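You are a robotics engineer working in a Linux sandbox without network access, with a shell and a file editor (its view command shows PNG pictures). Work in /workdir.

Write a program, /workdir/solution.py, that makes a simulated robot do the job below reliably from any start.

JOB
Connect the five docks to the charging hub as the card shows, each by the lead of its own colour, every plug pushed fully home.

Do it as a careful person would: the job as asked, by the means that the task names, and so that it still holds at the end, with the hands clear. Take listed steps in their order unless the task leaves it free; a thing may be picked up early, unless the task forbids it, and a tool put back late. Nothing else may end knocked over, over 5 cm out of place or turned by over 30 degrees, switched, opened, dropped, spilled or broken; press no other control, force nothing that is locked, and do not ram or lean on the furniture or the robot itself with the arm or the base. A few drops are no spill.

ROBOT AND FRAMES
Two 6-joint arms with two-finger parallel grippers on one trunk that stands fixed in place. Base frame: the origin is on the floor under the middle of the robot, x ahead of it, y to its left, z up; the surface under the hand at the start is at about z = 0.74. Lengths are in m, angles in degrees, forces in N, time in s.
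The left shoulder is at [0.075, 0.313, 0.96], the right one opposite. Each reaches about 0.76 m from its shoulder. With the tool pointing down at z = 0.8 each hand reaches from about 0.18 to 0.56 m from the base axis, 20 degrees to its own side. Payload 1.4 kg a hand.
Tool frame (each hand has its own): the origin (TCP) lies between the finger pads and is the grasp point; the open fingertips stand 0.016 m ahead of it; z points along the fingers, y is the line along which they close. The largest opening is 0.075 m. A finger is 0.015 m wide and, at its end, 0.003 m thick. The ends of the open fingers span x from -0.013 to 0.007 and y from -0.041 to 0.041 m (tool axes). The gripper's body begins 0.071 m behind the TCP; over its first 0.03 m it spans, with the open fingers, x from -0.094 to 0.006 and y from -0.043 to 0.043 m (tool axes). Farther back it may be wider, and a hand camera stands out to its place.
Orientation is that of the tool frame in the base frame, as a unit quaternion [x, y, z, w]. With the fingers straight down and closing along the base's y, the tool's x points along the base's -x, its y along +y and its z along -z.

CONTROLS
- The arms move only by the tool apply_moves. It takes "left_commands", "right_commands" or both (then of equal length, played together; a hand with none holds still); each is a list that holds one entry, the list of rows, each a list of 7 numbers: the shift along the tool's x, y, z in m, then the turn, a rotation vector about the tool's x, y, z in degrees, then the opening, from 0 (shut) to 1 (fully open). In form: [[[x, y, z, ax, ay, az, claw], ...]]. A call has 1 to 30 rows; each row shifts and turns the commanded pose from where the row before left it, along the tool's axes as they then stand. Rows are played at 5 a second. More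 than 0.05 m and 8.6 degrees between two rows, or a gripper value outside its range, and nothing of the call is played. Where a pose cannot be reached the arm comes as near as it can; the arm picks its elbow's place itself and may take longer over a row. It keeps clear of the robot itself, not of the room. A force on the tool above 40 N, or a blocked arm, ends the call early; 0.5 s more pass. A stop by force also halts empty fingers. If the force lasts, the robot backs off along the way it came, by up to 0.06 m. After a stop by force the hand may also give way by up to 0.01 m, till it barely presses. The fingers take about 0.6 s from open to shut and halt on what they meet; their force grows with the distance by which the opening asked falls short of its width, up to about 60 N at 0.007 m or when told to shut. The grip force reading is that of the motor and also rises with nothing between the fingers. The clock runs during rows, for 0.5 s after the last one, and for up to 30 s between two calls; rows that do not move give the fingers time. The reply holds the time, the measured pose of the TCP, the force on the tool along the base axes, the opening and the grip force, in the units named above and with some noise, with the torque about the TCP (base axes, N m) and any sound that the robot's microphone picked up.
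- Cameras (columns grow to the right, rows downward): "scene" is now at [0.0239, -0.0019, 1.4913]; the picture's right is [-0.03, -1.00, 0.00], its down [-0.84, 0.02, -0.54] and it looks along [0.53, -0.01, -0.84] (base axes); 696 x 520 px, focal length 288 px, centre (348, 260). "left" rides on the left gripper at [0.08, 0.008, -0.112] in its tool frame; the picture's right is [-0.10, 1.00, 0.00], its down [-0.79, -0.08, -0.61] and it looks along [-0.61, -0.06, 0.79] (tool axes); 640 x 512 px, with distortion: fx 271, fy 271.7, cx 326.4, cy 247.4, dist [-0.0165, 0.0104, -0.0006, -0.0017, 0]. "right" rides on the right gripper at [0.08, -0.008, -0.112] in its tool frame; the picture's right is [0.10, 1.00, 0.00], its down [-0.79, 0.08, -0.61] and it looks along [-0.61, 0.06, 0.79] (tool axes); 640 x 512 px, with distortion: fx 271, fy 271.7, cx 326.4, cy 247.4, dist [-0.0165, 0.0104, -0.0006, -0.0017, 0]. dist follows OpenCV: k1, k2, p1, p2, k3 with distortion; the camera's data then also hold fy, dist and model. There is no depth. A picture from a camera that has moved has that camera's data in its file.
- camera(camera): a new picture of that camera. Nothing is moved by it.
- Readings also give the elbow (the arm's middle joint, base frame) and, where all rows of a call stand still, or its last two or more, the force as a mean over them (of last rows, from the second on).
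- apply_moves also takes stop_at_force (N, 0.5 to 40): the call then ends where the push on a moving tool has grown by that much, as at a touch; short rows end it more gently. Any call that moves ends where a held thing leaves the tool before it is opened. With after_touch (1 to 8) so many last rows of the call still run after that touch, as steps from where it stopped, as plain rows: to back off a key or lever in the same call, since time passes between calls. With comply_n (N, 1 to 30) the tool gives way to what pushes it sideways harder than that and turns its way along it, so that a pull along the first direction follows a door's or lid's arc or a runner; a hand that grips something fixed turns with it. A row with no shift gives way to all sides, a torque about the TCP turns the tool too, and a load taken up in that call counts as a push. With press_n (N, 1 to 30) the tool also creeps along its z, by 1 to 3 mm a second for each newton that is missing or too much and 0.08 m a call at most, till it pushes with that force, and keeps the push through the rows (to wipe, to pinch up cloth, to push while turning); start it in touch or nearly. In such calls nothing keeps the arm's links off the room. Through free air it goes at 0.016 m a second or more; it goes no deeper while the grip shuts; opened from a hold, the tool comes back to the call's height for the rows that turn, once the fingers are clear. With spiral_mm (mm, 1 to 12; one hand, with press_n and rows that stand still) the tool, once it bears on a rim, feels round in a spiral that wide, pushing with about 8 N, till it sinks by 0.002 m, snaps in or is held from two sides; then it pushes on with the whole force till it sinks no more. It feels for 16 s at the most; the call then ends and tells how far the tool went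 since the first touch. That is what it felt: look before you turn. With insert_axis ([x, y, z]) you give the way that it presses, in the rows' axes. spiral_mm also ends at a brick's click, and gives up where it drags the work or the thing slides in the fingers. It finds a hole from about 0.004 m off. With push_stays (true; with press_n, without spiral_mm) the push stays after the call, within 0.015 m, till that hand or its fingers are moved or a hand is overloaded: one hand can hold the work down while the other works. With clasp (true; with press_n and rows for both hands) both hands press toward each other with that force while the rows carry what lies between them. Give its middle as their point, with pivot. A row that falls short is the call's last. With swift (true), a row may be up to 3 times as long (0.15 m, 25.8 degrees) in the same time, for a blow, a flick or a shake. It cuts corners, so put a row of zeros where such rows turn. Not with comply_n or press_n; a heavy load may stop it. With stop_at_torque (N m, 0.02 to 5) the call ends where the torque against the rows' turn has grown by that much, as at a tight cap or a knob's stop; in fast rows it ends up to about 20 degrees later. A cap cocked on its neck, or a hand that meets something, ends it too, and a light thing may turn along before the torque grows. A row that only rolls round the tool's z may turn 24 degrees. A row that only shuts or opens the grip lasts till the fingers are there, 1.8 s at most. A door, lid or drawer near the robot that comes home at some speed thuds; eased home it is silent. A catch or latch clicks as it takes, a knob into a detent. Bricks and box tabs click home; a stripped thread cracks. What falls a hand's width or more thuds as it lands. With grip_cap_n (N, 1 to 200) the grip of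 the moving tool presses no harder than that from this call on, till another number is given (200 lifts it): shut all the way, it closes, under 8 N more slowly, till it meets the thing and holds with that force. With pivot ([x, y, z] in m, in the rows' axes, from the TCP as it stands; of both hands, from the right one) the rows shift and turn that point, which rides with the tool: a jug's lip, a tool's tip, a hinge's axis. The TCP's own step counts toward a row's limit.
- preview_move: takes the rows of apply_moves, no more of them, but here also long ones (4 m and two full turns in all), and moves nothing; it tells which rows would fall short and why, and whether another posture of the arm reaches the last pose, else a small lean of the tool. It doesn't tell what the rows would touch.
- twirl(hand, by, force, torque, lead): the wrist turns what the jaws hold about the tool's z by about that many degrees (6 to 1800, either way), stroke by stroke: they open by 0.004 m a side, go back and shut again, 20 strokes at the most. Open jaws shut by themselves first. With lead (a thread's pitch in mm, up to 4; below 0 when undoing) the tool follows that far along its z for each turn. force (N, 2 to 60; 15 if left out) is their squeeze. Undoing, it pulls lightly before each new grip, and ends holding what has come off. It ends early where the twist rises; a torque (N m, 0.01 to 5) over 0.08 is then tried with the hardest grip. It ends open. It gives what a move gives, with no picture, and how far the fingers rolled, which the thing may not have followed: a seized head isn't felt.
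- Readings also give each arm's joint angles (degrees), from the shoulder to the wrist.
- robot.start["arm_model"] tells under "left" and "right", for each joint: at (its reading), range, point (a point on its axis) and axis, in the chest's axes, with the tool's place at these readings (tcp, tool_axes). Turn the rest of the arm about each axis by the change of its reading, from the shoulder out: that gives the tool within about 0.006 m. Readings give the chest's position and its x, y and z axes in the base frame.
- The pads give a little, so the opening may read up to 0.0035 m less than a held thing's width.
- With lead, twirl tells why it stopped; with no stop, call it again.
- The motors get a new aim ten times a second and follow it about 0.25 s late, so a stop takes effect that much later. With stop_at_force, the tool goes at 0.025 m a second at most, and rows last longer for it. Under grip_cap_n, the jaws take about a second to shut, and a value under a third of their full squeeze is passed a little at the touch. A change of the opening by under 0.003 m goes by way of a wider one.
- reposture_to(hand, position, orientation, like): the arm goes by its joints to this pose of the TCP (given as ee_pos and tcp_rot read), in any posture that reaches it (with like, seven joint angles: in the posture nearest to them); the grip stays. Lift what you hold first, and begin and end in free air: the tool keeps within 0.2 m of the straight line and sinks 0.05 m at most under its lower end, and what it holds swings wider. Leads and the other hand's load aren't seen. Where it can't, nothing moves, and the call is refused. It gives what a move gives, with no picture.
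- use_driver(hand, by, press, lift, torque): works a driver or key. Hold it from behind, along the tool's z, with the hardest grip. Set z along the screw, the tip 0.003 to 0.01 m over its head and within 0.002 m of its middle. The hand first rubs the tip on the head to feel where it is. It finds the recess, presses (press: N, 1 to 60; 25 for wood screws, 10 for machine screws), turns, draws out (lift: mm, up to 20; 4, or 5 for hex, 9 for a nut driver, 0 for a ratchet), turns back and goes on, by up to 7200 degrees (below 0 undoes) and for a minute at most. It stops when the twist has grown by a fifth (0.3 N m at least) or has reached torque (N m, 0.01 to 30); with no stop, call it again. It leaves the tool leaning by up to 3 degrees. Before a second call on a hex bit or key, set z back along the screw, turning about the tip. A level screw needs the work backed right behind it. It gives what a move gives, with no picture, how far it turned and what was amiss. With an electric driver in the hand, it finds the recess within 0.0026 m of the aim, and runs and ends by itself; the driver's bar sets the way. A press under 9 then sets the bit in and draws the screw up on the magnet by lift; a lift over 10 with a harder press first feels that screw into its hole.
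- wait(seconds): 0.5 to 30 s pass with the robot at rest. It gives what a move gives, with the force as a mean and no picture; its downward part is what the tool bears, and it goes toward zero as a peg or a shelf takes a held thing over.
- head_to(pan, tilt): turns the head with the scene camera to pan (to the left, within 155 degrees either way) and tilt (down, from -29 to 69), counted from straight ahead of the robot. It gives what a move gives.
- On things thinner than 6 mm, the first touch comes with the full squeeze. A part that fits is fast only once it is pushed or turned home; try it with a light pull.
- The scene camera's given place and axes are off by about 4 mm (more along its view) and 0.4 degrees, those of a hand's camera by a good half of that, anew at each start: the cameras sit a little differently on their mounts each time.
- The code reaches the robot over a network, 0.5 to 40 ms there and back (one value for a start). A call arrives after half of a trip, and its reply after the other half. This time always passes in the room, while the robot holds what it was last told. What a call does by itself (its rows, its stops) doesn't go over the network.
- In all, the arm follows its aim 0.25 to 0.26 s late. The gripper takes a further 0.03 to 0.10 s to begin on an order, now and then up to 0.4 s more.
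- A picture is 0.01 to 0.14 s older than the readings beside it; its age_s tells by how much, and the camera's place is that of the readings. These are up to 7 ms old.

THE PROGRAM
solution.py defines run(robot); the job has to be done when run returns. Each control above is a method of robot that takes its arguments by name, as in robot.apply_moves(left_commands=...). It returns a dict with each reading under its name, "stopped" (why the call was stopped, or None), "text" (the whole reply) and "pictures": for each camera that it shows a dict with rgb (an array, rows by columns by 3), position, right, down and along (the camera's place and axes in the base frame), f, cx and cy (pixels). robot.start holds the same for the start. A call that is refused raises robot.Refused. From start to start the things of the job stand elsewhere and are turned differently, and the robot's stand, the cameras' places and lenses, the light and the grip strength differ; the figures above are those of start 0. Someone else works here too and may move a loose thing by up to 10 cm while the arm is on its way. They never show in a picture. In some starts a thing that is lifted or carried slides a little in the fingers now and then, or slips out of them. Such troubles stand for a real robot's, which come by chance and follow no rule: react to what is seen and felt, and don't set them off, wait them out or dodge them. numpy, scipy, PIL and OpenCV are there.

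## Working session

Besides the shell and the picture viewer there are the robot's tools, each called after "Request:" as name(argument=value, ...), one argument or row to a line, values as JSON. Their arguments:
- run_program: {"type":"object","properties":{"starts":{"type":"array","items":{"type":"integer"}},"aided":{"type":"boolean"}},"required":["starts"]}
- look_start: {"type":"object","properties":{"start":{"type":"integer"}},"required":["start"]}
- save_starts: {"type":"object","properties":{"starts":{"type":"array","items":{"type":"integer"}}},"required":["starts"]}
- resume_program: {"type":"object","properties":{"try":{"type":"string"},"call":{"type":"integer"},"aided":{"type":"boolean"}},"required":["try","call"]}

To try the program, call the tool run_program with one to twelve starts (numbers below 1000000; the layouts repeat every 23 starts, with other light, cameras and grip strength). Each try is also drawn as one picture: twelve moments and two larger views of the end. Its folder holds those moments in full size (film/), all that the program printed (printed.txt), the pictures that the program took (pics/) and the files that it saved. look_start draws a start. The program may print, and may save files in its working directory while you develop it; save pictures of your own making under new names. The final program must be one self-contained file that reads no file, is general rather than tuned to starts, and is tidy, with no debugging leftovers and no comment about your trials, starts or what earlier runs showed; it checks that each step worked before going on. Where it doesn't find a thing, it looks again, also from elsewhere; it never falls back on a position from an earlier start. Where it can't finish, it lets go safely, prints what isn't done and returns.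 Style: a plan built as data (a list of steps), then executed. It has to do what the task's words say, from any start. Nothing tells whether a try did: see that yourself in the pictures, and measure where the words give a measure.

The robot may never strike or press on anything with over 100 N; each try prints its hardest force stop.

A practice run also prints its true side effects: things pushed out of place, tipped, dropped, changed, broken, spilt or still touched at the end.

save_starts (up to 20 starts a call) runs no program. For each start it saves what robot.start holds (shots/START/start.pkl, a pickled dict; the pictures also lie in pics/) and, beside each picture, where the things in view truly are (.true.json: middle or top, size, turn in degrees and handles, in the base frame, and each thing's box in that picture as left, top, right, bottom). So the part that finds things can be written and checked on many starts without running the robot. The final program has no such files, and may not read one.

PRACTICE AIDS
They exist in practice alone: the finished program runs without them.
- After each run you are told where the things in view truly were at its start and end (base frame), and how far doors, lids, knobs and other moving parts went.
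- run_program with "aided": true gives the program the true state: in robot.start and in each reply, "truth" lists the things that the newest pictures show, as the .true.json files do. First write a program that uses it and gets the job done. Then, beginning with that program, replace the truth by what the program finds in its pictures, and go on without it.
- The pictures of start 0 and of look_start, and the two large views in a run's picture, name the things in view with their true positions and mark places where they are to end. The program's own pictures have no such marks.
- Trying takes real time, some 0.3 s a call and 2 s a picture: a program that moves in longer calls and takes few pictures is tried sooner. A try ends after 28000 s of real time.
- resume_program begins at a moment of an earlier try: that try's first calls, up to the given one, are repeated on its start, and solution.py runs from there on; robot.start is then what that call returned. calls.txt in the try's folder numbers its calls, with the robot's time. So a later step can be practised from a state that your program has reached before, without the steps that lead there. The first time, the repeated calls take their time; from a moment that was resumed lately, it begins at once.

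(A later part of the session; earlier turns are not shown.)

```bash
cd /workdir && cat src/b_xleads.py src/c_arm.py
```

```text
# ---------------------------------------------------------------- plugs and cables

SLEEVE = np.array([(-0.014, 0, 0), (-0.029, 0, 0)])


class Plug:
    """A plug's body; its x leads to the tongue, its y across the wide side."""

    def __init__(self, colour, kind, pose, fit=0.0):
        self.colour, self.kind, self.pose, self.fit = colour, kind, pose, fit

    @property
    def size(self):
        return PLUG_SIZE[self.kind]

    @property
    def tongue(self):
        return TONGUE["wide" if self.kind == "hub" else DOCK_SOCKET[self.colour]]

    @property
    def on_side(self):
        return abs(self.pose.R[2, 1]) > 0.7

    @property
    def width(self):
        return self.size[2 if self.on_side else 1]

    def fills(self, gap):
        """Is this what the gripper reads when it holds the plug by its narrow sides?"""
        return abs(gap + 0.0005 - self.size[1]) < 0.0012

    def placed(self, pose, fit=0.0):
        return Plug(self.colour, self.kind, pose, fit)

    def corners(self, sleeve=0.0):
        return self.pose(box_points(-self.size / 2 - [sleeve, 0, 0], self.size / 2, 2))

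    def refined(self, view, spread, reaches, ignore=None, sunk=0.0):
        """The plug fitted to its outline in the picture; spread is the covariance of its pose, as a twist.

        Parts of the outline that touch the mask 'ignore' are left out; the finger pads hide 'sunk' of its width."""
        x, inside, prior = np.zeros(6), view.colour(self.colour), np.linalg.inv(spread)
        for reach in reaches:
            now = self.pose.moved(x)
            points, normals, tangents = box_outline(self.size - [0, sunk, 0], PLUG_ROUNDING, now.local(view.camera.p),
                                                    max(0.001, 1.5 * view.pixel_size(now.p)))
            uv, out = view.edge_normals(now(points), normals @ now.R.T, tangents @ now.R.T)
            keep = (uv > 4).all(1) & (uv < view.size - 5).all(1)
            keep &= ~near_segment(uv + out, view.project(now(SLEEVE)), 0.0042 / view.pixel_size(now.p))
            if ignore is not None:
                keep &= sample(ignore, uv + 2 * out) == 0
            if keep.sum() < 10:
                return self.placed(now)
            points, out = points[keep], out[keep]
            seen, clear = view.find_edges(inside, uv[keep], out, reach)

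            def residuals(y):
                return ((view.project(self.pose.moved(y)(points)) - seen) * out).sum(1) * (clear > 0.4)

            x, _ = robust_fit(residuals, x, prior, max(0.4, reach / 5))
        fit = (np.exp(-(residuals(x) / 0.8) ** 2) * (clear > 0.4)).mean() - 0.004 * x @ prior @ x
        return self.placed(self.pose.moved(x), fit)


def near_segment(points, segment, radius):
    start, way = segment[0], segment[1] - segment[0]
    share = np.clip((points - start) @ way / (way @ way + 1e-9), 0, 1)
    return np.linalg.norm(points - start - share[..., None] * way, axis=-1) < radius


def lying_shapes(view, colour, uv):
    """For each kind of plug, flat and on its side: the pose that best covers the blob at this pixel."""
    spot, yaws = view.on_level(uv, 0.006), np.radians(np.arange(0, 360, 6))
    sight = unit(spot - view.camera.p)
    level = unit(np.cross(sight, UP))
    plane = np.array([level, np.cross(sight, level)])
    wide, narrow = (np.moveaxis(np.mgrid[-n:n + 1, -n:n + 1], 0, -1).astype(np.float32) / 1000 for n in (42, 32))
    pixels = view.project(spot + wide @ plane)
    patch = ((2 * sample(view.colour(colour), pixels) - 1) * view.shows(pixels, 1)).astype(np.float32)
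    found = []
    for kind, size in PLUG_SIZE.items():
        for roll in (0, np.pi / 2):
            best = (-1, None, None)
            for axes in about(2, yaws) @ about(0, roll):
                edges = (plane @ axes * (size / 2 - 0.0003)).T
                normals = unit(edges[:, ::-1] * [1, -1])
                outside = (np.abs(narrow @ normals.T) - np.abs(normals @ edges.T).sum(1)).max(-1)
                sleeve = SLEEVE @ axes.T @ plane.T
                template = np.clip(-outside / 0.001, -1, 1) * (outside < 0.003) * np.where(outside > -0.003, 1, 0.5)
                template[(outside > 0) & near_segment(narrow, sleeve, 0.0042)] = 0
                template[(outside > 0) & near_segment(narrow, sleeve, 0.0018)] = 1
                scores = cv2.matchTemplate(patch, (template / np.abs(template).sum()).astype(np.float32), cv2.TM_CCORR)
                if scores.max() > best[0]:
                    best = (scores.max(), axes, np.array(np.unravel_index(scores.argmax(), scores.shape)) - 10)
            cover, axes, shift = best
            middle = view.on_level(view.project(spot + shift / 1000 @ plane), np.abs(axes[2]) @ size / 2)
            found.append(Plug(colour, kind, Pose(middle, axes), cover))
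    return found


def find_plugs(view, colour, usable):
    """The plugs of this colour that lie on the table; usable masks the pixels that show the table."""
    mask = ((view.colour(colour) > 0.5) & usable).astype(np.uint8)
    thickness = cv2.GaussianBlur(cv2.distanceTransform(mask, cv2.DIST_L2, 5), (0, 0), 0.8)
    rows, columns = np.nonzero((thickness > 1.5) & (thickness == cv2.dilate(thickness, disc(3))))
    if not len(rows):
        return []
    uv = np.c_[columns, rows].astype(float)
    spots = view.on_level(uv, 0.006)
    radii = thickness[rows, columns] * view.camera.local(spots)[:, 2] / view.lens[0, 0]
    plugs, tried = [], []
    for i in np.argsort(-radii):
        if radii[i] < 0.0042 or len(tried) == 5 or any(np.linalg.norm(spots[i] - spot) < 0.012 for spot in tried):
            continue
        tried.append(spots[i])
        shapes = lying_shapes(view, colour, uv[i])
        fits = []
        for shape in shapes:
            if shape.fit > max(0.5, max(other.fit for other in shapes) - 0.15):
                plug = shape.refined(view, lying_spread(view, shape.pose), (4, 2, 2))
                plug.fit = (plug.fit + shape.fit) / 2 - 0.06 * plug.on_side
                fits.append(plug)
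        if fits:
            plugs.append(max(fits, key=lambda plug: plug.fit))
    kept = []
    for plug in sorted(plugs, key=lambda plug: -plug.fit):
        if plug.fit > 0.52 and all(np.linalg.norm(plug.pose.p - other.pose.p) > 0.012 for other in kept):
            kept.append(plug)
    return kept[:2]


def lying_spread(view, pose):
    """How a plug on the table, or on a cable there, may differ from its first guess."""
    ray = (view.camera.p - pose.p) / (view.camera.p - pose.p)[2]
    ahead, across = pose.R[:, 0], np.cross(UP, pose.R[:, 0])
    modes = np.array([np.r_[ahead, 0, 0, 0] * 0.003, np.r_[across, 0, 0, 0] * 0.003, np.r_[ray, 0, 0, 0] * 0.0012,
                      np.r_[0, 0, 0, ahead] * 0.05, np.r_[0, 0, 0, across] * 0.05, np.r_[0, 0, 0, UP] * 0.1])
    return modes.T @ modes


def cover_mask(view, points, margin):
    """The pixels that the hull of these points covers, as far as it is in front of the camera."""
    mask = np.zeros(view.image.shape[:2], np.uint8)
    seen = view.camera.local(points)
    points = points[seen[:, 2] > 0.25 * np.linalg.norm(seen, axis=1)]
    if len(points) > 2:
        cv2.fillConvexPoly(mask, cv2.convexHull(np.round(view.project(points)).astype(np.int32)), 1)
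        mask = cv2.dilate(mask, disc(margin))
    return mask


def box_points(low, high, count=4):
    return vectors(*combinations(*[np.linspace(a, b, count) for a, b in zip(low, high)]))


def dock_mask(view, colour, margin=0.0015):
    """The pixels of a dock with its collar and the knob at its back."""
    low, high = station_boxes()[colour]
    top = [(0.079 + 0.033 * np.cos(a), DOCK_Y[colour] + 0.033 * np.sin(a), z)
           for a in np.linspace(0, 2 * np.pi, 12) for z in (0.04, 0.062)]
    return cover_mask(view, box_points(low - margin, high + margin), 1) | cover_mask(view, np.array(top), 2)


class Table:
    """What the pictures last showed of the leads: a map of each colour, and the loose and the seated plugs."""

    PITCH = 0.002

    def __init__(self, card):
        self.card = card
        self.cells = vectors(*np.meshgrid(*[np.arange(a, b, self.PITCH) for a, b in zip(*TABLE)], indexing="ij"), 0.002)
        self.cables = {colour: np.zeros(self.cells.shape[:2], np.float32) for colour in COLOURS}
        self.plugs = {colour: [] for colour in COLOURS}
        self.last_seen = {(colour, kind): np.array([0, 2 * y, 0]) for colour, y in DOCK_Y.items() for kind in PLUG_SIZE}
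        self.seated = {}

    def hidden(self, view):
        """The pixels in which something stands before the table."""
        mask = view.blocked | cover_mask(view, self.card.pose_at(self.card.place)(Card.OUTLINE), 4)
        mask |= cover_mask(view, box_points(*station_boxes()["hub"]), 0)
        for colour, y in DOCK_Y.items():
            mask |= dock_mask(view, colour)
            mask |= cover_mask(view, box_points((0.053, y - 0.026, 0.04), (0.105, y + 0.026, 0.22)), 0)
        for plug in self.seated.values():
            mask |= cover_mask(view, plug.corners(0.012), 3)
        return mask

    def take_in(self, view, colours):
        """Renew the maps where the picture shows the table, and look for the plugs of the given colours."""
        hidden = self.hidden(view)

        def in_sight(points, margin):
            uv = view.project(points)
            near = np.linalg.norm(points - view.camera.p, axis=-1) < min(0.6, 3.3 * view.camera.p[2])
            return uv, near & view.shows(uv, margin) & (sample(hidden, uv) == 0)

        spots = view.on_level(np.stack(np.meshgrid(*[np.arange(1.5, n, 4) for n in view.size]), -1), 0.006)
        on_table = ((spots[..., :2] > TABLE[0] - 0.012) & (spots[..., :2] < TABLE[1] + 0.012)).all(-1)
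        on_table = cv2.resize((on_table & in_sight(spots, 0)[1]).astype(np.uint8), tuple(view.size))
        uv, visible = in_sight(self.cells, 1)
        for colour, cable in self.cables.items():
            shown = view.colour(colour)
            if colour in colours:
                new = find_plugs(view, colour, on_table > hidden)
                for plug in new:
                    shown = shown * (cover_mask(view, plug.corners(), 2) == 0)
                    for known in self.plugs[colour]:
                        if np.linalg.norm(plug.pose.p - known.pose.p) < 0.012 and known.fit > plug.fit:
                            plug.kind, plug.fit = known.kind, known.fit
                old = [plug for plug in self.plugs[colour] if not in_sight(plug.corners(), 6)[1].all()
                       and all(np.linalg.norm(plug.pose.p - other.pose.p) > 0.025 for other in new)]
                self.plugs[colour] = self.pair_up(colour, new + old)
            cable[visible] = sample(shown, uv[visible])

    def pair_up(self, colour, plugs):
        """A lead has one plug of each kind; the first ones in the list count."""
        loose = [kind for kind in PLUG_SIZE if (colour, kind) not in self.seated]
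        plugs = plugs[:len(loose)]
        for plug in plugs:
            kind = plug.kind if plug.kind in loose else loose[0]
            plug.kind = loose.pop(loose.index(kind))
        return plugs

    def plug(self, colour, kind):
        return next((plug for plug in self.plugs[colour] if plug.kind == kind), None)

    def forget(self, colour):
        """The lead is about to move."""
        self.last_seen.update({(colour, plug.kind): plug.pose.p for plug in self.plugs[colour]})
        self.plugs[colour] = []
        self.cables[colour] *= 0

    def clutter(self, but=None, lead=None):
        """A map of what lies on the table, but for one plug or one whole lead; plugs count threefold."""
        total = sum(cable for colour, cable in self.cables.items() if colour != lead)
        for plug in sum(self.plugs.values(), []):
            if plug is not but and plug.colour != lead:
                cv2.fillConvexPoly(total, cv2.convexHull(np.round(self.cell(plug.corners())).astype(np.int32)), 3)
        return total

    def cell(self, points):
        return ((points[..., :2] - TABLE[0]) / self.PITCH)[..., ::-1]

    def cable_points(self, colour):
        """Points along the middle of a cable, and its direction at each."""
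        smooth = cv2.GaussianBlur(self.cables[colour], (0, 0), 1.3)
        dx, dy = np.gradient(smooth)
        (xx, xy), yy = np.gradient(dx), np.gradient(dy)[1]
        i, j = np.nonzero(smooth > 0.25)
        heading = 0.5 * np.arctan2(2 * xy[i, j], (xx - yy)[i, j])
        points, across = self.cells[i, j], about(2, heading)[..., 1]
        beside = np.maximum(*[sample(smooth, self.cell(points + side * across)) for side in (-0.002, 0.002)])
        ridge = smooth[i, j] - beside
        kept = []
        for k in np.argsort(-ridge)[:np.count_nonzero(ridge > 0)]:
            if not kept or np.linalg.norm(points[kept] - points[k], axis=1).min() > 0.005:
                kept.append(k)
        return points[kept], heading[kept]

    def plainly_cable(self, colour, points, headings):
        """At which of these points the colour runs on in a narrow line."""
        smooth = cv2.GaussianBlur(self.cables[colour], (0, 0), 0.8)
        along, across = (np.array([sample(smooth, self.cell(points + step * about(2, headings)[..., axis]))
                                   for step in (-0.009, 0.009)]) for axis in (0, 1))
        return along.min(0) > across.max(0) + 0.25


# ---------------------------------------------------------------- arms

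# Friction leaves a joint behind its aim by PLAY, and by DRAG for each N m that it carries.
PLAY = np.radians([0.36, 0.39, 0.39, 0.65, 0.74, 0.78])
DRAG = np.radians([0, 0.1, 0.1, 0.24, 0, 0])
BACKLASH = np.radians([0.15, 0.08, 0.01, 0.02, 0.03, 0.05])
STIFFNESS = np.array([80.0, 80.0, 80.0, 10.0, 10.0, 10.0])
# Beyond the station's front the hand stays above what the calibration gives, by this slope.
RISE = 0.025
POSE_SCATTER = np.r_[[0.0009] * 3, [0.0045] * 3]
SIDE_LANE = {"left": 0.46, "right": -0.38}
# The plate that the arms stand on, as a box in the base frame.
PLATFORM = (np.array([[-1, -1, -1]]), np.array([[0.152, 1, 0.855]]), 0)

# Spheres (x, y, z, radius) in the tool's frame that cover the gripper's body, its motor and the camera.
HAND_SPHERES = np.array([(x, y, z, 0.012) for x in (-0.084, -0.044, -0.004) for y in (-0.033, 0, 0.033)
                         for z in (-0.078, -0.098)]
                        + [(-0.044, 0, -0.125, 0.04), (-0.044, 0, -0.166, 0.042), (0.04, 0, -0.13, 0.016),
                           (0.085, 0, -0.118, 0.028)])
# Points along the outer edges of a finger when the gripper is shut.
FINGER_POINTS = np.array([(x, y, z) for z, y, front in ((0.016, 0.003, -0.013), (0.004, 0.006, -0.02), (-0.008, 0.009, -0.028),
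                                                        (-0.025, 0.014, -0.038), (-0.06, 0.025, -0.06))
                          for x in (0.007, front)])
FRONT_CORNER, REAR_CORNER = np.array([-0.013, 0, 0.016]), np.array([0.007, 0, 0.016])


def obstacles(table):
    """What the arms keep clear of, as boxes (low, high) with a padding."""
< truncated lines 298-406 >
...else q)[0]
        return tool.moved(self.remainder(tool))

    def solve(self, goal):
        """Joint angles that put the tool at the goal, and how far they stay from their limits."""
        return self.chain.inverse(self.rig.calibration.base.inv() * goal.moved(-self.remainder(goal)))

    def within_reach(self, pose):
        """The pose, with the fingers leaning away from the shoulder as far as it takes to reach it."""
        away = pose.p - self.rig.calibration.base(self.chain.points[0])
        turn = rotvec(hand_axes(np.arctan2(away[1], away[0]), np.radians(55)) @ pose.R.T)
        options = pose.moved(np.linspace(0, 1, 21)[:, None] * np.r_[0, 0, 0, turn])
        return options[np.minimum(self.solve(options)[1], 0.1).argmax()]

    def clearance(self, q, gap):
        """How far the fingers, and how far the rest of the arm, keep from the station and the room."""
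        base, room = self.rig.calibration.base, obstacles(self.rig.table)
        tool, _, joints = self.chain.forward(np.atleast_2d(q))
        tool, j = base * tool, base(np.moveaxis(joints, -2, 0))
        links = np.array([j[2] + share * (j[3] - j[2]) for share in (0.2, 0.4, 0.6, 0.8, 1)] + [j[4]])
        centres = np.vstack([tool(HAND_SPHERES[:, None, :3]), links])
        radii = np.r_[HAND_SPHERES[:, 3], np.full(len(links), 0.045)][:, None]
        body = (np.min([distance_to(centres, *room), distance_to(base.local(centres), *PLATFORM), centres[..., 2]], 0)
                - radii).min(0)
        finger = FINGER_POINTS[:, None] + vectors(0, np.atleast_1d(gap) / 2, 0)
        points = [tool(finger), tool(finger * [1, -1, 1])]
        if self.held:
            points.append(tool(self.held.pose([(0.024, 0, 0), (-0.025, 0, 0)])[:, None]))
        return distance_to(np.vstack(points), *room).min(0), body

    def ease(self, goals, gap, room=0.002):
        """How easily the hand takes each of these poses, from 0 (not at all) to 1."""
        q, margin = self.solve(goals)
        ease, gap = np.clip(margin / 0.25 - 0.15, 0, 1), np.broadcast_to(gap, margin.shape)
        reached = np.nonzero(ease)[0]
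        for part in np.split(reached, np.arange(100, len(reached), 100)):
            if len(part):
                fingers, body = self.clearance(q[part], gap[part])
                ease[part] = np.clip(np.minimum((fingers - room) / 0.008, (body - 0.008) / 0.02), 0, ease[part])
        return ease

    # Moving

    def send(self, motors, opening=None):
        """Command these motor angles one after the other. False if the robot cut the move short."""
        self.opening = self.opening if opening is None else float(np.clip(opening, 0, 0.075))
        aims, last = [], self.aim
        for q in motors:
            aim = self.chain.forward(q)[0]
            twist = last.twist_to(aim)
            count = int(np.ceil(max(np.linalg.norm(twist[:3]) / 0.048, np.linalg.norm(twist[3:]) / 0.148, 1e-6)))
            aims += [last.moved(twist * (i + 1) / count) for i in range(count)]
            last = aim
        for first in range(0, len(aims), 30):
            rows = []
            for aim in aims[first:first + 30]:
                step = self.aim.inv() * aim
                rows.append([float(v) for v in (*step.p, *np.degrees(rotvec(step.R)), self.opening / 0.075)])
                self.aim = aim
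            reply = self.rig.call("apply_moves", **{f"{self.side}_commands": [rows]})
            if reply["stopped"] or "out of reach" in reply["text"]:
                self.aim, self.aim_known = self.read(), False
                return False
        return True

    def regain_aim(self):
        """After a stop the commanded pose is only roughly known; a move to a given pose makes it exact again."""
        if not self.aim_known:
            base = self.rig.calibration.base
            goal = base.inv() * self.within_reach(base * self.read().shifted(0.03 * UP))
            try:
                self.rig.call("reposture_to", hand=self.side, position=goal.p.tolist(),
                              orientation=Rotation.from_matrix(goal.R).as_quat().tolist(), like=self.reading("joint angles"))
                self.aim, self.aim_known = goal, True
            except self.rig.robot.Refused:
                pass

    def follow(self, path, opening=None, torques=0.0, free=True):
        """Move along joint angles, leading each joint by its friction and by the torques it is to exert.

        Where the move is free of contact, what each joint falls short is learnt for the next moves."""
        start, before = self.q, self.motors
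        self.lags *= np.exp(-np.abs(path - start).max() / 2)
        ways = [np.zeros(6)]
        for step in np.diff(np.vstack([start, path]), axis=0):
            ways.append(np.clip(ways[-1] + step / 0.003, -1, 1))
        ways = np.array(ways[1:])
        shares = (1 + np.multiply.outer([-1, 1], ways)) / 2
        lead = ways * (PLAY + DRAG * np.abs(self.weight_torques(path))) + (shares * self.lags[:, None]).sum(0)
        motors = path - self.bend(path) + ways * BACKLASH
        aims = np.clip(motors + lead + torques / STIFFNESS, *(self.chain.limits + [0.005, -0.005]).T)
        arrived = self.send([*aims, aims[-1]], opening)
        if free and not arrived:
            raise Setback(f"the {self.side} arm stopped short: {self.rig.state['stopped'] or 'out of reach'}")
        if free:
            short = motors[-1] - self.motors
            telling = (short * ways[-1] > 0) | (np.abs(self.motors - before) > 0.002)
            self.lags = np.clip(self.lags + 0.5 * shares[:, -1] * short * telling, -0.025, 0.025)

    def lines(self, q, goals, step):
        """Joint angles along straight lines from q through the goals, slowing down at the end."""
        path = [q]
        for goal in goals:
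            q, end = path[-1], self.solve(goal)[0]
            start = self.pose(q).p
            count = int(np.ceil(max(np.linalg.norm(goal.p - start) / step, np.abs(end - q).max() / 0.13, 1e-6)))
            shares = np.r_[np.arange(1, count), [count - 0.3] * (goal is goals[-1]), count][:, None] / count
            path += list(self.solve(Pose(start + shares * (goal.p - start), self.pose(q + shares * (end - q)).R))[0])
        return np.array(path[1:])

    def go(self, *goals, opening=None, step=0.012, free=True):
        """Move in straight lines through the goals."""
        self.follow(self.lines(self.q, goals, step), opening, free=free)

    def close_in(self, goal, offset, tolerance):
        """Go by way of goal + offset to the goal; while it is missed sideways, take a new run-up with every joint."""
        self.go(goal.shifted(offset), goal)
        for _ in range(3):
            LOG("   close", ((self.pose().p - goal.p) * 1000).round(1))
            if np.linalg.norm(np.cross(self.pose().p - goal.p, unit(offset))) < tolerance:
                return
            q = self.solve(goal)[0]
            run = q - self.solve(goal.shifted(offset))[0]
            run = np.copysign(np.maximum(np.abs(run), 0.011), run)
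            self.follow(np.array([q - run]))
            self.follow(np.array([q - 0.3 * run, q]))
        LOG("   close!", ((self.pose().p - goal.p) * 1000).round(1))

    def touch_down(self, goal, opening):
        """Lower the open fingers at the goal until they lie on the table."""
        self.opening = opening
        self.close_in(goal.shifted(0.005 * UP), 0.015 * UP, 0.003)
        for depth in (0.004, 0.007, 0.011, 0.016, 0.022, 0.03):
            self.go(goal.shifted(-depth * UP), step=0.005, free=False)
            LOG("   down", depth, ((self.pose().p - goal.p) * 1000).round(1), self.reading("contact_force"))
            if self.reading("contact_force")[2] > 3.5 or self.pose().p[2] > goal.p[2] - depth + 0.006:
                break
        height = self.pose()(REAR_CORNER)[2]
        if height < -0.003:
            self.take_fix(self.pose().shifted(-height * UP), np.diag(np.r_[UP, 0, 0, 0]) / 0.001 ** 2)

    def slide(self, goal, force=7.5):
        """Draw the fingertips over the table to the goal, pressing down lightly."""
        path = self.lines(self.q, [goal.shifted(-0.002 * UP)], 0.012)
        self.follow(path, torques=-force * self.chain.forward(path)[1][:, 2], free=False)

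    def routes(self, q, goal, lift):
        """Ways from q to the goal, as lists of poses: straight, or by the lanes before and beside the station."""
        start = self.pose(q)
        height = max(start.p[2], goal.p[2], lift * (np.linalg.norm((goal.p - start.p)[:2]) > 0.04))
        lane, front = SIDE_LANE[self.side], -0.11

        def entry(end):
            x, y, _ = end.p
            return Pose([x, lane, height] if x > 0.02 else [min(x, front), y, height], end.R)

        rise, fall = (Pose([*end.p[:2], height], end.R) for end in (start, goal))
        corner = Pose([front, lane, height], self.pose((q + self.solve(goal)[0]) / 2).R)
        if min(start.p[2], goal.p[2]) >= lift:
            yield [goal]
        for chosen in zip(*combinations(*[(False, True)] * 3)):
            vias = [rise] + [via for via, wanted in zip((entry(start), corner, entry(goal)), chosen) if wanted] + [fall]
            yield [self.within_reach(via) for via in vias
                   if min(np.linalg.norm(via.p - end.p) for end in (start, goal)) > 0.008] + [goal]

    def route(self, q, goal, gap, step, lift):
        """The shortest way to the goal that keeps clear, as joint angles."""
        best, least = None, np.inf
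        for poses in self.routes(q, goal, lift):
            path = np.vstack([q, self.lines(q, poses, step)])
            places = self.pose(path).p
            fingers, body = self.clearance(path, gap)
            room = np.minimum(np.minimum(fingers, places[:, 2] - 0.016) + 0.008, body)
            wanted = np.minimum(*[room[i] + 0.15 * np.linalg.norm(places - places[i], axis=1) for i in (0, -1)])
            cramped = (np.minimum(wanted, 0.03) - room).max()
            if room.min() > min(room[0], room[-1], 0.008) - 0.004 and len(path) + 1500 * cramped < least:
                best, least = path[1:], len(path) + 1500 * cramped
                if cramped < 0.002:
                    break
        if best is None:
            raise Setback(f"the {self.side} arm finds no clear way to {goal.p.round(2)}")
        return best

    def travel(self, *goals, opening=None, step=0.04, lift=0.1):
        """Move through the goals by ways that keep clear; long ways run at the height lift or above."""
        path = [self.q]
        for goal in goals:
            path += list(self.route(path[-1], self.within_reach(goal), max(self.opening, opening or 0, self.gap), step, lift))
        self.follow(np.array(path[1:]), opening)

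    def close(self):
        """Shut the fingers without easing the arm; a stop halts them, so they may need a second order."""
        for _ in range(2):
            if self.send([self.chain.inverse(self.aim)[0]] * 3, 0):
                return

    def open(self, opening):
        """Ease the arm and open the fingers."""
        self.held = None
        self.send([self.motors + self.lags.mean(0)] * 3, opening)

    def park(self):
        """Take the hand up and to its own side, with the fingers open."""
        goal = Pose([0.24, self.sign * 0.42, 1.0], hand_axes(0, 0))
        if self.rig.table:
            self.travel(self.rig.calibration.base * goal, opening=0.075)
        else:
            start, end = self.motors, self.chain.inverse(goal)[0]
            self.send([*np.linspace(start, end, int(np.abs(end - start).max() / 0.12) + 2)[1:], end], 0.075)

    # Looking

    def look(self):
        """A picture whose camera pose is refined on the station where that is in view."""
        view = View(self.rig.call("camera", camera=self.side)["pictures"][self.side])
        view.blocked = gripper_mask(view, self.mount, self.gap, 4)
        view.fixed = self.refine(view)
        view.tool = self.pose()
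        view.camera = view.tool * self.mount
        return view

    def expected(self):
        """The tool's pose by the calibration alone, and how it changes with each of that one's unknowns."""
        calibration, q = self.rig.calibration, self.q
        tool, jac, _ = self.chain.forward(q)
        tool, jac = calibration.base * tool, np.kron(np.eye(2), calibration.base.R) @ jac
        basis = np.zeros((6, len(calibration.mean)))
        basis[:3, :3], basis[:, 3] = np.eye(3), np.r_[np.cross(UP, tool.p), UP]
        basis[:, self.share] = np.c_[jac, (jac * self.weight_torques(q))[:, 1:5]]
        return tool.moved(rise(tool)), basis

    def take_fix(self, pose, info, pulled=0.0):
        """Learn that the tool is at this pose; 'pulled' is the twist by which a prior has held it back."""
        tool, basis = self.expected()
        self.rig.calibration.update(basis, tool.twist_to(pose) + pulled, info)
        now = self.expected()[0]
        self.last_fix = (now, now.twist_to(pose))

    def refine(self, view):
        tool, basis = self.expected()
        cov = basis @ self.rig.calibration.cov @ basis.T + np.diag((1.5 * POSE_SCATTER) ** 2)
        prior = np.linalg.inv(cov)

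        def camera_of(x):
            return tool.moved(x) * self.mount

        x, reaches = np.zeros(6), (8, 5, 3, 2)
        if np.sqrt(np.diag(cov)[:3].max()) > 0.005:
            turns = [np.radians([0, 0, 0, a, b, c]) for a in range(-6, 7, 2) for b in (-4, 0, 4) for c in (-4, 0, 4)]
            shifts = np.stack(combinations(np.arange(-36, 37, 2), np.arange(-40, 41, 2)), -1)
            scores = dock_overlap(view, [camera_of(turn) for turn in turns], shifts)
            turn, shift = np.unravel_index(scores.argmax(), scores.shape)
            camera = camera_of(turns[turn])
            x = turns[turn].copy()
            x[:3] = camera.R[:, :2] @ shifts[shift] * camera.p[0] / camera.R[0, 2] / view.lens[0, 0]
            reaches = (12, 8, 5, 3, 2)
        x, info, agree = fit_station(view, camera_of, x, prior, reaches)
        LOG("fix", self.side, agree, (x[:3] * 1000).round(1), np.degrees(x[3:]).round(2), "chi %.1f" % (x @ prior @ x))
        if agree < 40 or x @ prior @ x > 40:
            return False
        self.take_fix(tool.moved(x), info, np.linalg.solve(info + 1e-3 * np.eye(6), prior @ x))
        return True


class Rig:
    """The robot with its latest readings, and how many plugs it has heard snap in and pop out."""

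    def __init__(self, robot):
        self.robot, self.state, self.snaps, self.pops = robot, robot.start, 0, 0
        self.calibration = self.table = self.active = None
        self.arms = {side: Arm(self, side) for side in ("left", "right")}

    def call(self, name, **arguments):
        reply = getattr(self.robot, name)(**arguments)
        if "left_ee_pos" in reply:
            self.state = reply
        heard = " ".join(line for line in reply["text"].splitlines() if line.startswith("heard"))
        self.snaps += heard.count("snap")
        self.pops += heard.count("pop")
        return reply
```

```bash
cd /workdir && cat src/b_view.py; sed -n 1,75p src/a_geom.py; cat dev/wrap.py; cat dev/show.py dev/story.py dev/brief.sh
```

```text
# ---------------------------------------------------------------- pictures

def sample(image, uv):
    """The image's values at pixel places of any shape; zero outside it."""
    flat = np.asarray(uv, np.float32).reshape(-1, 2)
    padded = np.vstack([flat, np.zeros((256 - len(flat) % 256, 2), np.float32)]).reshape(-1, 256, 2)
    values = cv2.remap(image, padded, None, cv2.INTER_LINEAR).reshape((-1,) + image.shape[2:])
    return values[:len(flat)].reshape(np.shape(uv)[:-1] + image.shape[2:])


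def disc(radius):
    return cv2.getStructuringElement(cv2.MORPH_ELLIPSE, (2 * int(radius) + 1,) * 2)


def draw_strokes(strokes, width, half, pitch):
    """Strokes (mm) as an image of 2 * half mm a side with pixels of pitch mm."""
    fine = 4
    count = [int(round(h / pitch)) for h in half]
    image = np.zeros(((2 * count[1] + 1) * fine, (2 * count[0] + 1) * fine), np.uint8)
    for stroke in strokes:
        line = (np.array(stroke) * [1, -1] / pitch + count) * fine + (fine - 1) / 2
        cv2.polylines(image, [np.round(line * 16).astype(np.int32)], False, 255,
                      int(round(width / pitch * fine)), cv2.LINE_AA, 4)
    return cv2.resize(image.astype(np.float32), None, fx=1 / fine, fy=1 / fine, interpolation=cv2.INTER_AREA)


def best_match(patch, template):
    """Score and sub-pixel offset (from the patch's middle) of the template's best place."""
    scores = cv2.matchTemplate(patch, template, cv2.TM_CCOEFF_NORMED)
    j, i = np.unravel_index(scores.argmax(), scores.shape)
    if not (0 < j < scores.shape[0] - 1 and 0 < i < scores.shape[1] - 1):
        return 0.0, np.zeros(2)
    peaks = [0.5 * (a - c) / (a - 2 * b + c - 1e-9) for a, b, c in (scores[j, i - 1:i + 2], scores[j - 1:j + 2, i])]
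    return scores[j, i], np.array([i, j]) + peaks - (np.array(scores.shape[::-1]) - 1) / 2


class View:
    """One picture, white-balanced, with its camera."""

    def __init__(self, picture):
        axes = np.array([picture["right"], picture["down"], picture["along"]]).T
        self.camera = Pose(picture["position"], Rotation.from_matrix(axes).as_matrix())
        self.lens = np.array([[picture["f"], 0, picture["cx"]], [0, picture.get("fy", picture["f"]), picture["cy"]],
                              [0, 0, 1.0]])
        self.dist = np.array(picture.get("dist", np.zeros(5)), float)
        image = picture["rgb"].astype(np.float32)
        pixels = image[::4, ::4].reshape(-1, 3)
        high, low = pixels.max(1), pixels.min(1)
        grey = pixels[(high > 80) & (high < 245) & (high - low < 0.22 * high)]
        if len(grey) > 200:
            image /= np.median(grey / grey.mean(1, keepdims=True), axis=0)
        self.image = image
        self.hsv = cv2.cvtColor(image / 255, cv2.COLOR_RGB2HSV)
        self.size = np.array(image.shape[1::-1])
        self.blocked = np.zeros(image.shape[:2], np.uint8)
        self.maps = {}

    def colour(self, name):
        """How surely each pixel has this colour, from 0 to 1."""
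        if name not in self.maps:
            hue, width, saturation = COLOURS[name]
            off = np.abs((self.hsv[..., 0] - hue + 180) % 360 - 180)
            self.maps[name] = (np.clip((1.25 * width - off) / (0.5 * width), 0, 1)
                               * np.clip((self.hsv[..., 1] / saturation - 0.3) / 0.5, 0, 1)
                               * np.clip((self.hsv[..., 2] - 0.06) / 0.08, 0, 1))
        return self.maps[name]

    def project(self, points, camera=None):
        c = (camera or self.camera).local(points)
        depth = np.maximum(c[..., 2], 1e-4)
        x, y = np.clip(c[..., 0] / depth, -20, 20), np.clip(c[..., 1] / depth, -20, 20)
        r2 = np.minimum(x * x + y * y, 4)
        k1, k2, p1, p2, k3 = self.dist
        gain = 1 + r2 * (k1 + r2 * (k2 + r2 * k3))
        u = x * gain + 2 * p1 * x * y + p2 * (r2 + 2 * x * x)
        v = y * gain + p1 * (r2 + 2 * y * y) + 2 * p2 * x * y
        return np.stack([self.lens[0, 0] * u + self.lens[0, 2], self.lens[1, 1] * v + self.lens[1, 2]], -1)

    def rays(self, uv, camera=None):
        uv = np.asarray(uv, float)
        xy = cv2.undistortPoints(uv.reshape(-1, 1, 2), self.lens, self.dist).reshape(-1, 2)
        return (np.c_[xy, np.ones(len(xy))] @ (camera or self.camera).R.T).reshape(uv.shape[:-1] + (3,))

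    def on_level(self, uv, z):
        rays = self.rays(uv)
        return self.camera.p + rays * ((z - self.camera.p[2]) / np.minimum(rays[..., 2], -1e-3))[..., None]

    def shows(self, uv, margin=5):
        return (uv > margin).all(-1) & (uv < self.size - 1 - margin).all(-1) & (sample(self.blocked, uv) == 0)

    def pixel_size(self, point):
        return np.linalg.norm(point - self.camera.p) / self.lens[0, 0]

    def edge_normals(self, points, normals, tangents, camera=None):
        """Pixel places of outline points and the outward direction there."""
        uv = self.project(points, camera)
        along = unit(self.project(points + 1e-4 * tangents, camera) - uv)
        out = self.project(points + 1e-4 * normals, camera) - uv
        return uv, unit(out - along * (out * along).sum(-1, keepdims=True))

    def find_edges(self, inside, uv, normals, reach):
        """Where, within reach along the normals, the map 'inside' ends, and how clearly."""
        t = np.arange(-reach - 4, reach + 4.01, 0.5)
        across = np.array([-1, 0, 1])[:, None] * (normals[:, ::-1] * [1, -1])[:, None, None]
        spots = uv[:, None, None] + t[:, None, None] * normals[:, None, None] + across
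        member, colour = sample(inside, spots).mean(2), sample(self.image, spots).mean(2)
        k = np.arange(8, len(t) - 8)
        inner, outer = k[:, None] - np.arange(2, 7), k[:, None] + np.arange(2, 7)
        step = member[:, inner].mean(2) - member[:, outer].mean(2) + 0.25 * (member[:, k - 1] - member[:, k + 1])
        best = np.argmax(step - 0.25 * (t[k] / reach) ** 2, 1)
        row = np.arange(len(uv))
        col = row[:, None]
        contrast = colour[col, inner[best]].mean(1) - colour[col, outer[best]].mean(1)
        profile = np.einsum("nmc,nc->nm", colour, contrast)
        slope = np.zeros_like(profile)
        slope[:, 1:-1] = profile[:, :-2] - profile[:, 2:]
        window = k[best][:, None] + np.arange(-3, 4)
        peak = window[row, np.argmax(slope[col, window], 1)]
        weight = np.maximum(slope[col, peak[:, None] + np.arange(-2, 3)] - 0.4 * slope[row, peak][:, None], 0)
        offset = t[peak] + 0.5 * (weight @ np.arange(-2, 3)) / (weight.sum(1) + 1e-9)
        return uv + offset[:, None] * normals, step[row, best]


def gripper_parts(gap):
    """Corners of the gripper's body and of its two fingers, in the tool's frame."""
    body = [(x, y, z) for x in (-0.094, 0.007) for y in (-0.043, 0.043) for z in (-0.064, -0.10)]
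    finger = np.array([(0.007, 0, 0.016), (0.007, 0.003, 0.016), (-0.013, 0, 0.016), (-0.013, 0.003, 0.016),
                       (0.007, 0.009, -0.008), (0.007, 0.025, -0.06), (-0.06, 0.025, -0.06), (0.007, 0.002, -0.07),
                       (-0.06, 0.002, -0.07)]) + [0, gap / 2, 0]
    return [np.array(body), finger, finger * [1, -1, 1]]


def gripper_mask(view, mount, gap, margin):
    mask = np.zeros(view.image.shape[:2], np.uint8)
    for part in gripper_parts(gap):
        cv2.fillConvexPoly(mask, cv2.convexHull(np.round(view.project(part, mount)).astype(np.int32)), 1)
    return cv2.dilate(mask, disc(margin))


# ---------------------------------------------------------------- the charging station

def station_boxes():
    boxes = {name: (np.array([0, y - DOCK_SIZE[1] / 2, 0]), DOCK_SIZE * [1, 0.5, 1] + [0, y, 0])
             for name, y in DOCK_Y.items()}
    boxes["hub"] = (HUB_SIZE * [0, -0.5, 0], HUB_SIZE * [1, 0.5, 1])
    return boxes


MARK_PITCH = 0.3
MARKS = ([(np.array([0, y, DIGIT_Z]), draw_strokes(DIGITS[n], 2.2, (6.5, 8), MARK_PITCH)) for n, y in PORT_Y.items()]
         + [(np.array([0, y, SOCKET_Z]), draw_strokes(RIMS["wide"], 0.8, (8.4, 5), MARK_PITCH))
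            for y in PORT_Y.values()]
         + [(np.array([0, y, SOCKET_Z]), draw_strokes(RIMS[DOCK_SOCKET[name]], 0.8, (6.6, 5.4), MARK_PITCH))
            for name, y in DOCK_Y.items()])


def station_edges(view, camera, reach):
    """Outline points of the docks with the pixel places found for them; the camera is in the station's frame."""
    boxes, found = station_boxes(), [np.zeros((0, 7))]
    for name in DOCK_Y:
        middle = sum(boxes[name]) / 2
        spacing = max(0.004, 2.5 * np.linalg.norm(camera.p - middle) / view.lens[0, 0])
        points, normals, tangents = box_outline(DOCK_SIZE, DOCK_ROUNDING, camera.p - middle, spacing)
        keep = (points[:, 0] < 0.005) | (points[:, 2] < 0.015)
        points = points + middle
        uv, out = view.edge_normals(points, normals, tangents, camera)
        keep &= view.shows(uv)
        for other, (low, high) in boxes.items():
            if other != name:
                keep &= ~behind_box(camera.p, points, low - 0.001, high + 0.001)
        if keep.any():
            seen, clear = view.find_edges(view.colour(name), uv[keep], out[keep], reach)
            found.append(np.c_[points[keep], seen, out[keep]][clear > 0.5])
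    return np.vstack(found)


def station_marks(view, camera, reach):
    """The same for the digits and sockets: two rows for each, one along u and one along v."""
    pale, found = view.image.min(2), [np.zeros((0, 7))]
    for place, template in MARKS:
        uv = view.project(place, camera)
        sight = place - camera.p
        pixel = np.linalg.norm(sight) / view.lens[0, 0] * 1000 / MARK_PITCH
        if not ((uv > 8).all() and (uv < view.size - 9).all()) or unit(sight)[0] < 0.35 or pixel > 5:
            continue
        half = np.array(template.shape) // 2 + int(min(reach * pixel, 30)) + 2
        down, right = np.mgrid[-half[0]:half[0] + 1, -half[1]:half[1] + 1] * MARK_PITCH / 1000
        patch = sample(pale, view.project(place - np.stack([0 * down, right, down], -1), camera))
        score, offset = best_match(patch, cv2.GaussianBlur(template, (0, 0), 0.7 * pixel))
        if score > 0.66:
            seen = view.project(place - np.r_[0, offset] * MARK_PITCH / 1000, camera)
            found.append(np.array([np.r_[place, seen, 2, 0], np.r_[place, seen, 0, 2]]))
    return np.vstack(found)


def fit_station(view, camera_of, x, prior, reaches):
    """Refine x so that camera_of(x), the camera in the station's frame, explains the picture.

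    Returns x, what the picture tells of it, and the number of features that agree."""
    info, agree = np.zeros((len(x), len(x))), 0
    for reach in reaches:
        camera = camera_of(x)
        found = np.vstack([station_edges(view, camera, reach), station_marks(view, camera, reach)])
        if len(found) < 12:
            return x, 0 * info, 0

        def residuals(y):
            return ((view.project(found[:, :3], camera_of(y)) - found[:, 3:5]) * found[:, 5:]).sum(1)

        x, info = robust_fit(residuals, x, prior, max(0.4, reach / 5))
        agree = int((np.abs(residuals(x)) < 0.8).sum())
    return x, info, agree


def dock_overlap(view, cameras, shifts):
    """For each camera (in the station's frame) and pixel shift: how well the docks cover their colours."""
    side = np.linspace(-0.028, 0.028, 5)
    inner = [(0, y, z) for y in side for z in (0.005, 0.017, 0.04)] + [(0.02, y, 0.045) for y in side]
    outer = [(-0.006, y, 0) for y in side] + [(0, y, z) for y in (-0.037, 0.037) for z in (0.005, 0.018, 0.03)]
    weights = np.r_[np.ones(len(inner)), -np.ones(len(outer))]
    scores = np.zeros((len(cameras), len(shifts)))
    for name, y in DOCK_Y.items():
        evidence = cv2.GaussianBlur((view.colour(name) - 0.3) * (view.blocked == 0), (0, 0), 1.2)
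        points = np.array(inner + outer) + [0, y, 0]
        for score, camera in zip(scores, cameras):
            score += sample(evidence, view.project(points, camera) + shifts[:, None]) @ weights
    return scores


def find_station(view):
    """The station's pose from a picture of the whole table, or None."""
    x, y = np.meshgrid(np.arange(0.3, 0.7, 0.008), np.arange(-0.35, 0.25, 0.008))
    places = np.stack([x.ravel(), y.ravel(), np.full(x.size, TABLE_Z)], -1)
    probes = np.array([(0, -0.022, 0.012), (0, 0.022, 0.012), (0.004, -0.025, 0.045), (0.004, 0.025, 0.045),
                       (0.045, -0.026, 0.045), (0.045, 0.026, 0.045), (-0.014, -0.02, 0), (-0.014, 0.02, 0)])
    weights = np.array([1, 1, 1, 1, 1, 1, -1, -1])
    evidence = {name: cv2.GaussianBlur(view.colour(name), (0, 0), 1.0) for name in DOCK_Y}
    best, station = 0.0, None
    for yaw in np.radians(np.arange(-24, 25, 3)):
        turn = Pose(R=rot(yaw * UP))
        scores = sum(sample(evidence[name], view.project(places[:, None] + turn(probes + [0, y, 0]))) @ weights
                     for name, y in DOCK_Y.items())
        if scores.max() > best:
            best, station = scores.max(), Pose(places[scores.argmax()], turn.R)
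    if best < 16:
        return None

    def placed(x):
        return station.moved(np.r_[x[:2], 0, 0, 0, x[2]])

    x, _, agree = fit_station(view, lambda x: placed(x).inv() * view.camera, np.zeros(3),
                              np.diag(1 / np.array([0.03, 0.03, 0.1]) ** 2), (4, 3, 2))
    return placed(x) if agree > 30 else None


def fit_fingertips(view, mount):
    """The camera's pose on the gripper, from the outline of the open fingertips; None if they aren't clear."""
    rim = ([(0.0407 + 0.18 * (0.015 - z), z, 1, 0.18) for z in np.arange(-0.008, 0.0141, 0.002)]
           + [(0.0371 - 0.3 * (0.014 - z), z, -1, 0.3) for z in np.arange(0.007, 0.0141, 0.001)]
           + [(y, 0.016, 0, 1) for y in (0.0392, 0.0395, 0.0398)])
    rim = np.vstack([np.array(rim) * [side, 1, side, 1] for side in (-1, 1)])
    points = np.c_[np.full(len(rim), 0.007), rim[:, :2]]
    normals = np.c_[np.zeros(len(rim)), rim[:, 2:]]
    tangents = np.cross(normals, [1, 0, 0])
    bright = view.hsv[..., 2]
    ground = np.median(sample(bright, view.project([(0.007, y, 0.03) for y in np.arange(-0.05, 0.05, 0.005)], mount)))
    dark = np.clip((0.8 - bright / ground) / 0.3, 0, 1).astype(np.float32)
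    shifts = np.stack(np.meshgrid(*[np.arange(-0.009, 0.0091, 0.001)] * 2, np.arange(-0.009, 0.0091, 0.003)), -1)
    shifts = shifts.reshape(-1, 1, 3) @ mount.R.T
    cover = (sample(dark, view.project(points - 0.001 * normals - shifts, mount))
             - sample(dark, view.project(points + 0.001 * normals - shifts, mount))).sum(1)
    x, miss = shifts[cover.argmax(), 0], np.ones(1)
    for reach in (3, 2, 2):
        uv, out = view.edge_normals(points, normals, tangents, mount.shifted(x))
        seen, clear = view.find_edges(dark, uv, out, reach)
        keep = clear > 0.4

        def residuals(y):
            return ((view.project(points, mount.shifted(y)) - seen) * out).sum(1)[keep]

        x, _ = robust_fit(residuals, x, np.eye(3) / 0.005 ** 2, 0.5)
        miss = np.abs(residuals(x))
    return mount.shifted(x) if (miss < 0.8).sum() > 0.7 * len(points) else None

from collections import namedtuple
from contextlib import suppress
from itertools import permutations

import numpy as np
import cv2
from scipy.sparse.csgraph import dijkstra
from scipy.spatial.transform import Rotation

TABLE_Z = 0.74
UP = np.array([0.0, 0.0, 1.0])

# Hue, its half-width and the saturation of each colour.
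COLOURS = {"blue": (216, 18, 0.66), "red": (0, 12, 0.68), "yellow": (45, 11, 0.74),
           "orange": (23, 9, 0.76), "green": (125, 28, 0.47)}

# The charging station in its own frame: the origin is at the foot of the hub's front face,
# x leads into the sockets, y to the left.
DOCK_Y = {"blue": 0.302, "red": 0.222, "yellow": 0.142, "orange": -0.142, "green": -0.222}
PORT_Y = {1: 0.064, 2: 0.032, 3: 0.0, 4: -0.032, 5: -0.064}
DOCK_SIZE = np.array([0.109, 0.0653, 0.0454])
HUB_SIZE = np.array([0.08, 0.18, 0.056])
DOCK_ROUNDING = 0.0032
SOCKET_Z = 0.0293
DIGIT_Z = 0.0453
DOCK_SOCKET = {"blue": "flat", "red": "flat", "yellow": "round", "orange": "flat", "green": "round"}
TABLE = (np.array([-0.2, -0.55]), np.array([0.5, 0.635]))
WALL_Y = 0.69

# Length, width and height of the plugs' bodies, and how far their metal tongues stand out.
PLUG_SIZE = {"hub": np.array([0.0274, 0.0176, 0.0116]), "dock": np.array([0.0274, 0.0136, 0.0116])}
PLUG_ROUNDING = 0.0015
LEAD_LENGTH = 0.55
TONGUE = {"wide": 0.0095, "flat": 0.0065, "round": 0.0105}

# Strokes (mm) of the printed digits and of the sockets' rims.
DIGITS = {
    1: [[(-4.3, 3.4), (-0.3, 5.8), (0, 5.8), (0, -5.2)], [(-4.3, -5.4), (3.5, -5.4)]],
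    2: [[(-4.1, 3), (-3.1, 5), (-0.4, 5.8), (2.2, 5), (3.1, 2.8), (1.9, 0.7), (-3.1, -3), (-4.3, -5.5), (3.6, -5.5)]],
    3: [[(-4.3, 3.5), (-3, 5.3), (-0.5, 5.8), (2, 5.2), (3, 3.2), (1.7, 1), (-1.1, 0.3), (2, -0.3), (3.4, -2.7),
         (2.2, -5), (-0.5, -5.7), (-3.1, -5), (-4.5, -3.2)]],
    4: [[(2.1, -5.5), (2.1, 5.7), (1.2, 5.7), (-4.4, -3), (4.6, -3)]],
    5: [[(3.1, 5.7), (-3.4, 5.7), (-3.9, 0.2), (-2.2, 1.2), (0.1, 1.5), (2.5, 0.5), (3.5, -2), (2.5, -4.7),
         (-0.2, -5.7), (-2.9, -5), (-4.2, -3.3)]],
}
RIMS = {
    "wide": [[(-7, -3.2), (7, -3.2), (7, 3.2), (-7, 3.2), (-7, -3.2)]],
    "flat": [[(-5.2, -2.3), (5.2, -2.3), (5.2, 2.3), (-5.2, 2.3), (-5.2, -2.3)]],
    "round": [[(3.8 * np.cos(a), 3.8 * np.sin(a)) for a in np.linspace(0, 2 * np.pi, 33)]],
}

JOINTS = [0, 1, 3, 4, 5, 6]


# ---------------------------------------------------------------- geometry

def unit(v):
    return v / (np.linalg.norm(v, axis=-1, keepdims=True) + 1e-12)


def apply(matrix, vectors):
    vectors = np.asarray(vectors, float)
    return vectors @ matrix.T if matrix.ndim == 2 else (matrix @ vectors[..., None])[..., 0]


def rot(vector):
    """The matrix of a rotation vector, or of many."""
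    vector = np.asarray(vector, float)
    return Rotation.from_rotvec(vector.reshape(-1, 3)).as_matrix().reshape(vector.shape + (3,))


def about(axis, angle):
    return rot(np.multiply.outer(angle, np.eye(3)[axis]))



import pickle as _pickle, time as _time, traceback as _tb
_LOGF = open("log.txt", "w")
_CALLS = []
_CAP = 1500
_CLOCK = [0]
np.set_printoptions(linewidth=220, suppress=True, precision=4)

def LOG(*a):
    print("[%d %.0f]" % (len(_CALLS), _CLOCK[0]), *a, file=_LOGF, flush=True)

class _Rec:
    def __init__(s, robot):
        s._r = robot; s.start = robot.start; s.Refused = robot.Refused
        s._f = open("calls.pkl", "wb"); _pickle.dump(robot.start, s._f)
    def __getattr__(s, name):
        def f(**kw):
            r = getattr(s._r, name)(**kw)
            c = dict(r); c["pictures"] = {k: {a: b for a, b in p.items() if a != "rgb"} for k, p in r.get("pictures", {}).items()}
            _CLOCK[0] = r.get("clock", _CLOCK[0]); _CALLS.append(name); _pickle.dump((name, kw, c), s._f); s._f.flush()
            extra = [l for l in r["text"].split("\n") if not l.startswith(("left_", "right_", "chest", "head pan", "clock", "taken", "left joints", "right joints", "stops so far", "heard", "stopped in"))]
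            if r.get("stopped") or extra: LOG("   !!", name, (r.get("stopped") or "")[:70], [e[:110] for e in extra])
            for l in r["text"].split("\n"):
                if l.startswith("heard"): LOG("   ", l)
            if r.get("clock", 0) > _CAP: raise KeyboardInterrupt
            if "truth" in r and r["truth"]: s.truth = {t["name"]: t for t in r["truth"]}
            return r
        return f

_run = run
def run(robot):
    t = _time.time(); c = _time.process_time()
    try:
        _run(_Rec(robot))
    except KeyboardInterrupt:
        print("CAPPED")
    except Exception:
        LOG(_tb.format_exc()); print("CRASH", _tb.format_exc()[-400:])
    LOG("real %.0f cpu %.0f" % (_time.time() - t, _time.process_time() - c))

_VIEWS = open("views.pkl", "wb")
_look = Arm.look
def _look2(self):
    v = _look(self)
    _pickle.dump(dict(call=len(_CALLS), n=sum(c == "camera" for c in _CALLS), side=self.side, camera=(v.camera.p, v.camera.R), tool=(v.tool.p, v.tool.R), mount=(self.mount.p, self.mount.R), gap=self.gap, fixed=v.fixed), _VIEWS); _VIEWS.flush()
    return v
Arm.look = _look2

def _show(self, only=None):
    return " ".join("%s%s%s%.0f(%.0f,%.0f,z%.0f,a%.0f)" % (c[0], p.kind[0], "S" * bool(p.on_side), p.fit * 100, *(p.pose.p * 1000), np.degrees(p.pose.yaw)) for c, ps in self.plugs.items() for p in ps if only in (None, c))
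Table.show = _show
_print = print
def print(*a, **k):
    if not k: LOG("PRINT", *a)
    if k or not str(a[0]).startswith("connect"): _print(*a, **k)

_TABLES = open("tables.pkl", "wb")
_choose = Planner.choose
def _choose2(self, inertia=0.3):
    h = _choose(self, inertia)
    if h.purpose != "insert" or h.cost > 2:
        import zlib
        t = self.table; pl = lambda p: (p.colour, p.kind, p.pose.p, p.pose.R)
        _pickle.dump(dict(call=len(_CALLS), colour=self.colour, kind=self.kind, cables={k: zlib.compress((v * 255).astype(np.uint8).tobytes()) for k, v in t.cables.items()},
             plugs=[pl(p) for p in sum(t.plugs.values(), [])], seated=[pl(p) for p in t.seated.values()], socket=self.socket.p, mean=self.rig.calibration.mean, station=(self.rig.calibration.station.p, self.rig.calibration.station.R),
             card=t.card.place, purpose=h.purpose, cost=h.cost, pose=h.pose and (h.pose.p, h.pose.R), end=h.end and (h.end.p, h.end.R)), _TABLES); _TABLES.flush()
    return h
Planner.choose = _choose2
# show.py scale cols crop run:call ... (nearest picture at or before the call; scene pics with s)
from lib import load_calls
C={}
import sys,glob,os,cv2,numpy as np
sc,cols,crop=float(sys.argv[1]),int(sys.argv[2]),sys.argv[3]; ims=[]
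for a in sys.argv[4:]:
    if ':' in a: r,a=a.split(':'); run=sorted(glob.glob(f'/workdir/runs/*_start{r}'))[-1] if '_' not in r else glob.glob(f'/workdir/runs/{r}*')[0]
    if a.startswith('f'): f=sorted(glob.glob(run+'/film/*.png'))[int(a[1:])]
    else:
        P=[f for n,f in sorted((int(os.path.basename(f).split('_')[0]),f) for f in glob.glob(run+'/pics/*.png')) if n]
        if run not in C: C[run]=[i+1 for i,c in enumerate(load_calls(run)[1]) if c[2].get('pictures')]
        k=max(i for i,n in enumerate(C[run]) if n<=int(a)); f=P[k]; a=str(C[run][k])
    im=cv2.imread(f)
    if 'scene' not in f and 'film' not in f: im=im[::-1,::-1]
    if crop!='-': x0,y0,x1,y1=map(int,crop.split(',')); im=im[y0:y1,x0:x1]
    im=np.ascontiguousarray(cv2.resize(im,None,fx=sc,fy=sc,interpolation=cv2.INTER_CUBIC if sc>1 else cv2.INTER_AREA))
    cv2.putText(im,run.split('start')[1]+':'+a+' '+os.path.basename(f)[:-4].split('_')[1],(3,14),0,0.5,(255,0,255),1); ims.append(im)
h=max(i.shape[0] for i in ims); w=max(i.shape[1] for i in ims)
ims=[cv2.copyMakeBorder(i,0,h-i.shape[0],0,w-i.shape[1],0) for i in ims]
while len(ims)%cols: ims.append(np.zeros_like(ims[0]))
cv2.imwrite('/workdir/dev/v.png',np.vstack([np.hstack(ims[i:i+cols]) for i in range(0,len(ims),cols)]))
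# story.py START... : compact story of a run
import sys,glob,re
for s in sys.argv[1:]:
    f=sorted(glob.glob(f'/workdir/runs/*_start{s}'))[-1]+'/log.txt'; out=[]
    for l in open(f):
        m=re.match(r'\[(\d+) (\d+)\]\s+(.*)',l)
        if not m: continue
        c,t,x=m.groups(); w=x.split()
        if w[0]=='HOLD': out.append(f'\n {c}@{t} {w[1][0]}{w[2][0]} {w[3]} {w[4][0].upper()} c{w[6]}')
        elif w[0]=='push': out.append('p'+w[1])
        elif w[0]=='SEATED': out.append('OK')
        elif w[0]=='PRINT': out.append('<'+x[6:].split(': ',1)[-1][:60]+'>')
        elif w[0]=='!!': out.append(f'!!{c}'+x[2:60].replace('apply_moves',''))
        elif w[0]=='heard:' and 'snap' not in x: out.append(f'[{c} '+x[7:40]+']')
        elif w[0] in('raked','aside'): out.append(w[0])
        elif w[0]=='seen': out.append('s'+w[1])
        elif w[0] in('EMPTY','PRESS'): out.append(x[:30])
    txt=' '.join(out)
    txt=re.sub(r'\n \d+@\d+ (\w\w) insert (\w) c[\d.]+ p15 OK',r' \1+',txt)
    print('==',s,txt)
# brief.sh START [pattern]
f=$(ls -d /workdir/runs/*_start$1 | tail -1)/log.txt
grep -vE "\] fix " $f | sed -e 's/  */ /g' -e 's/\[ /[/g' -e 's/ \]/]/g' | cut -c1-${W:-150}
```

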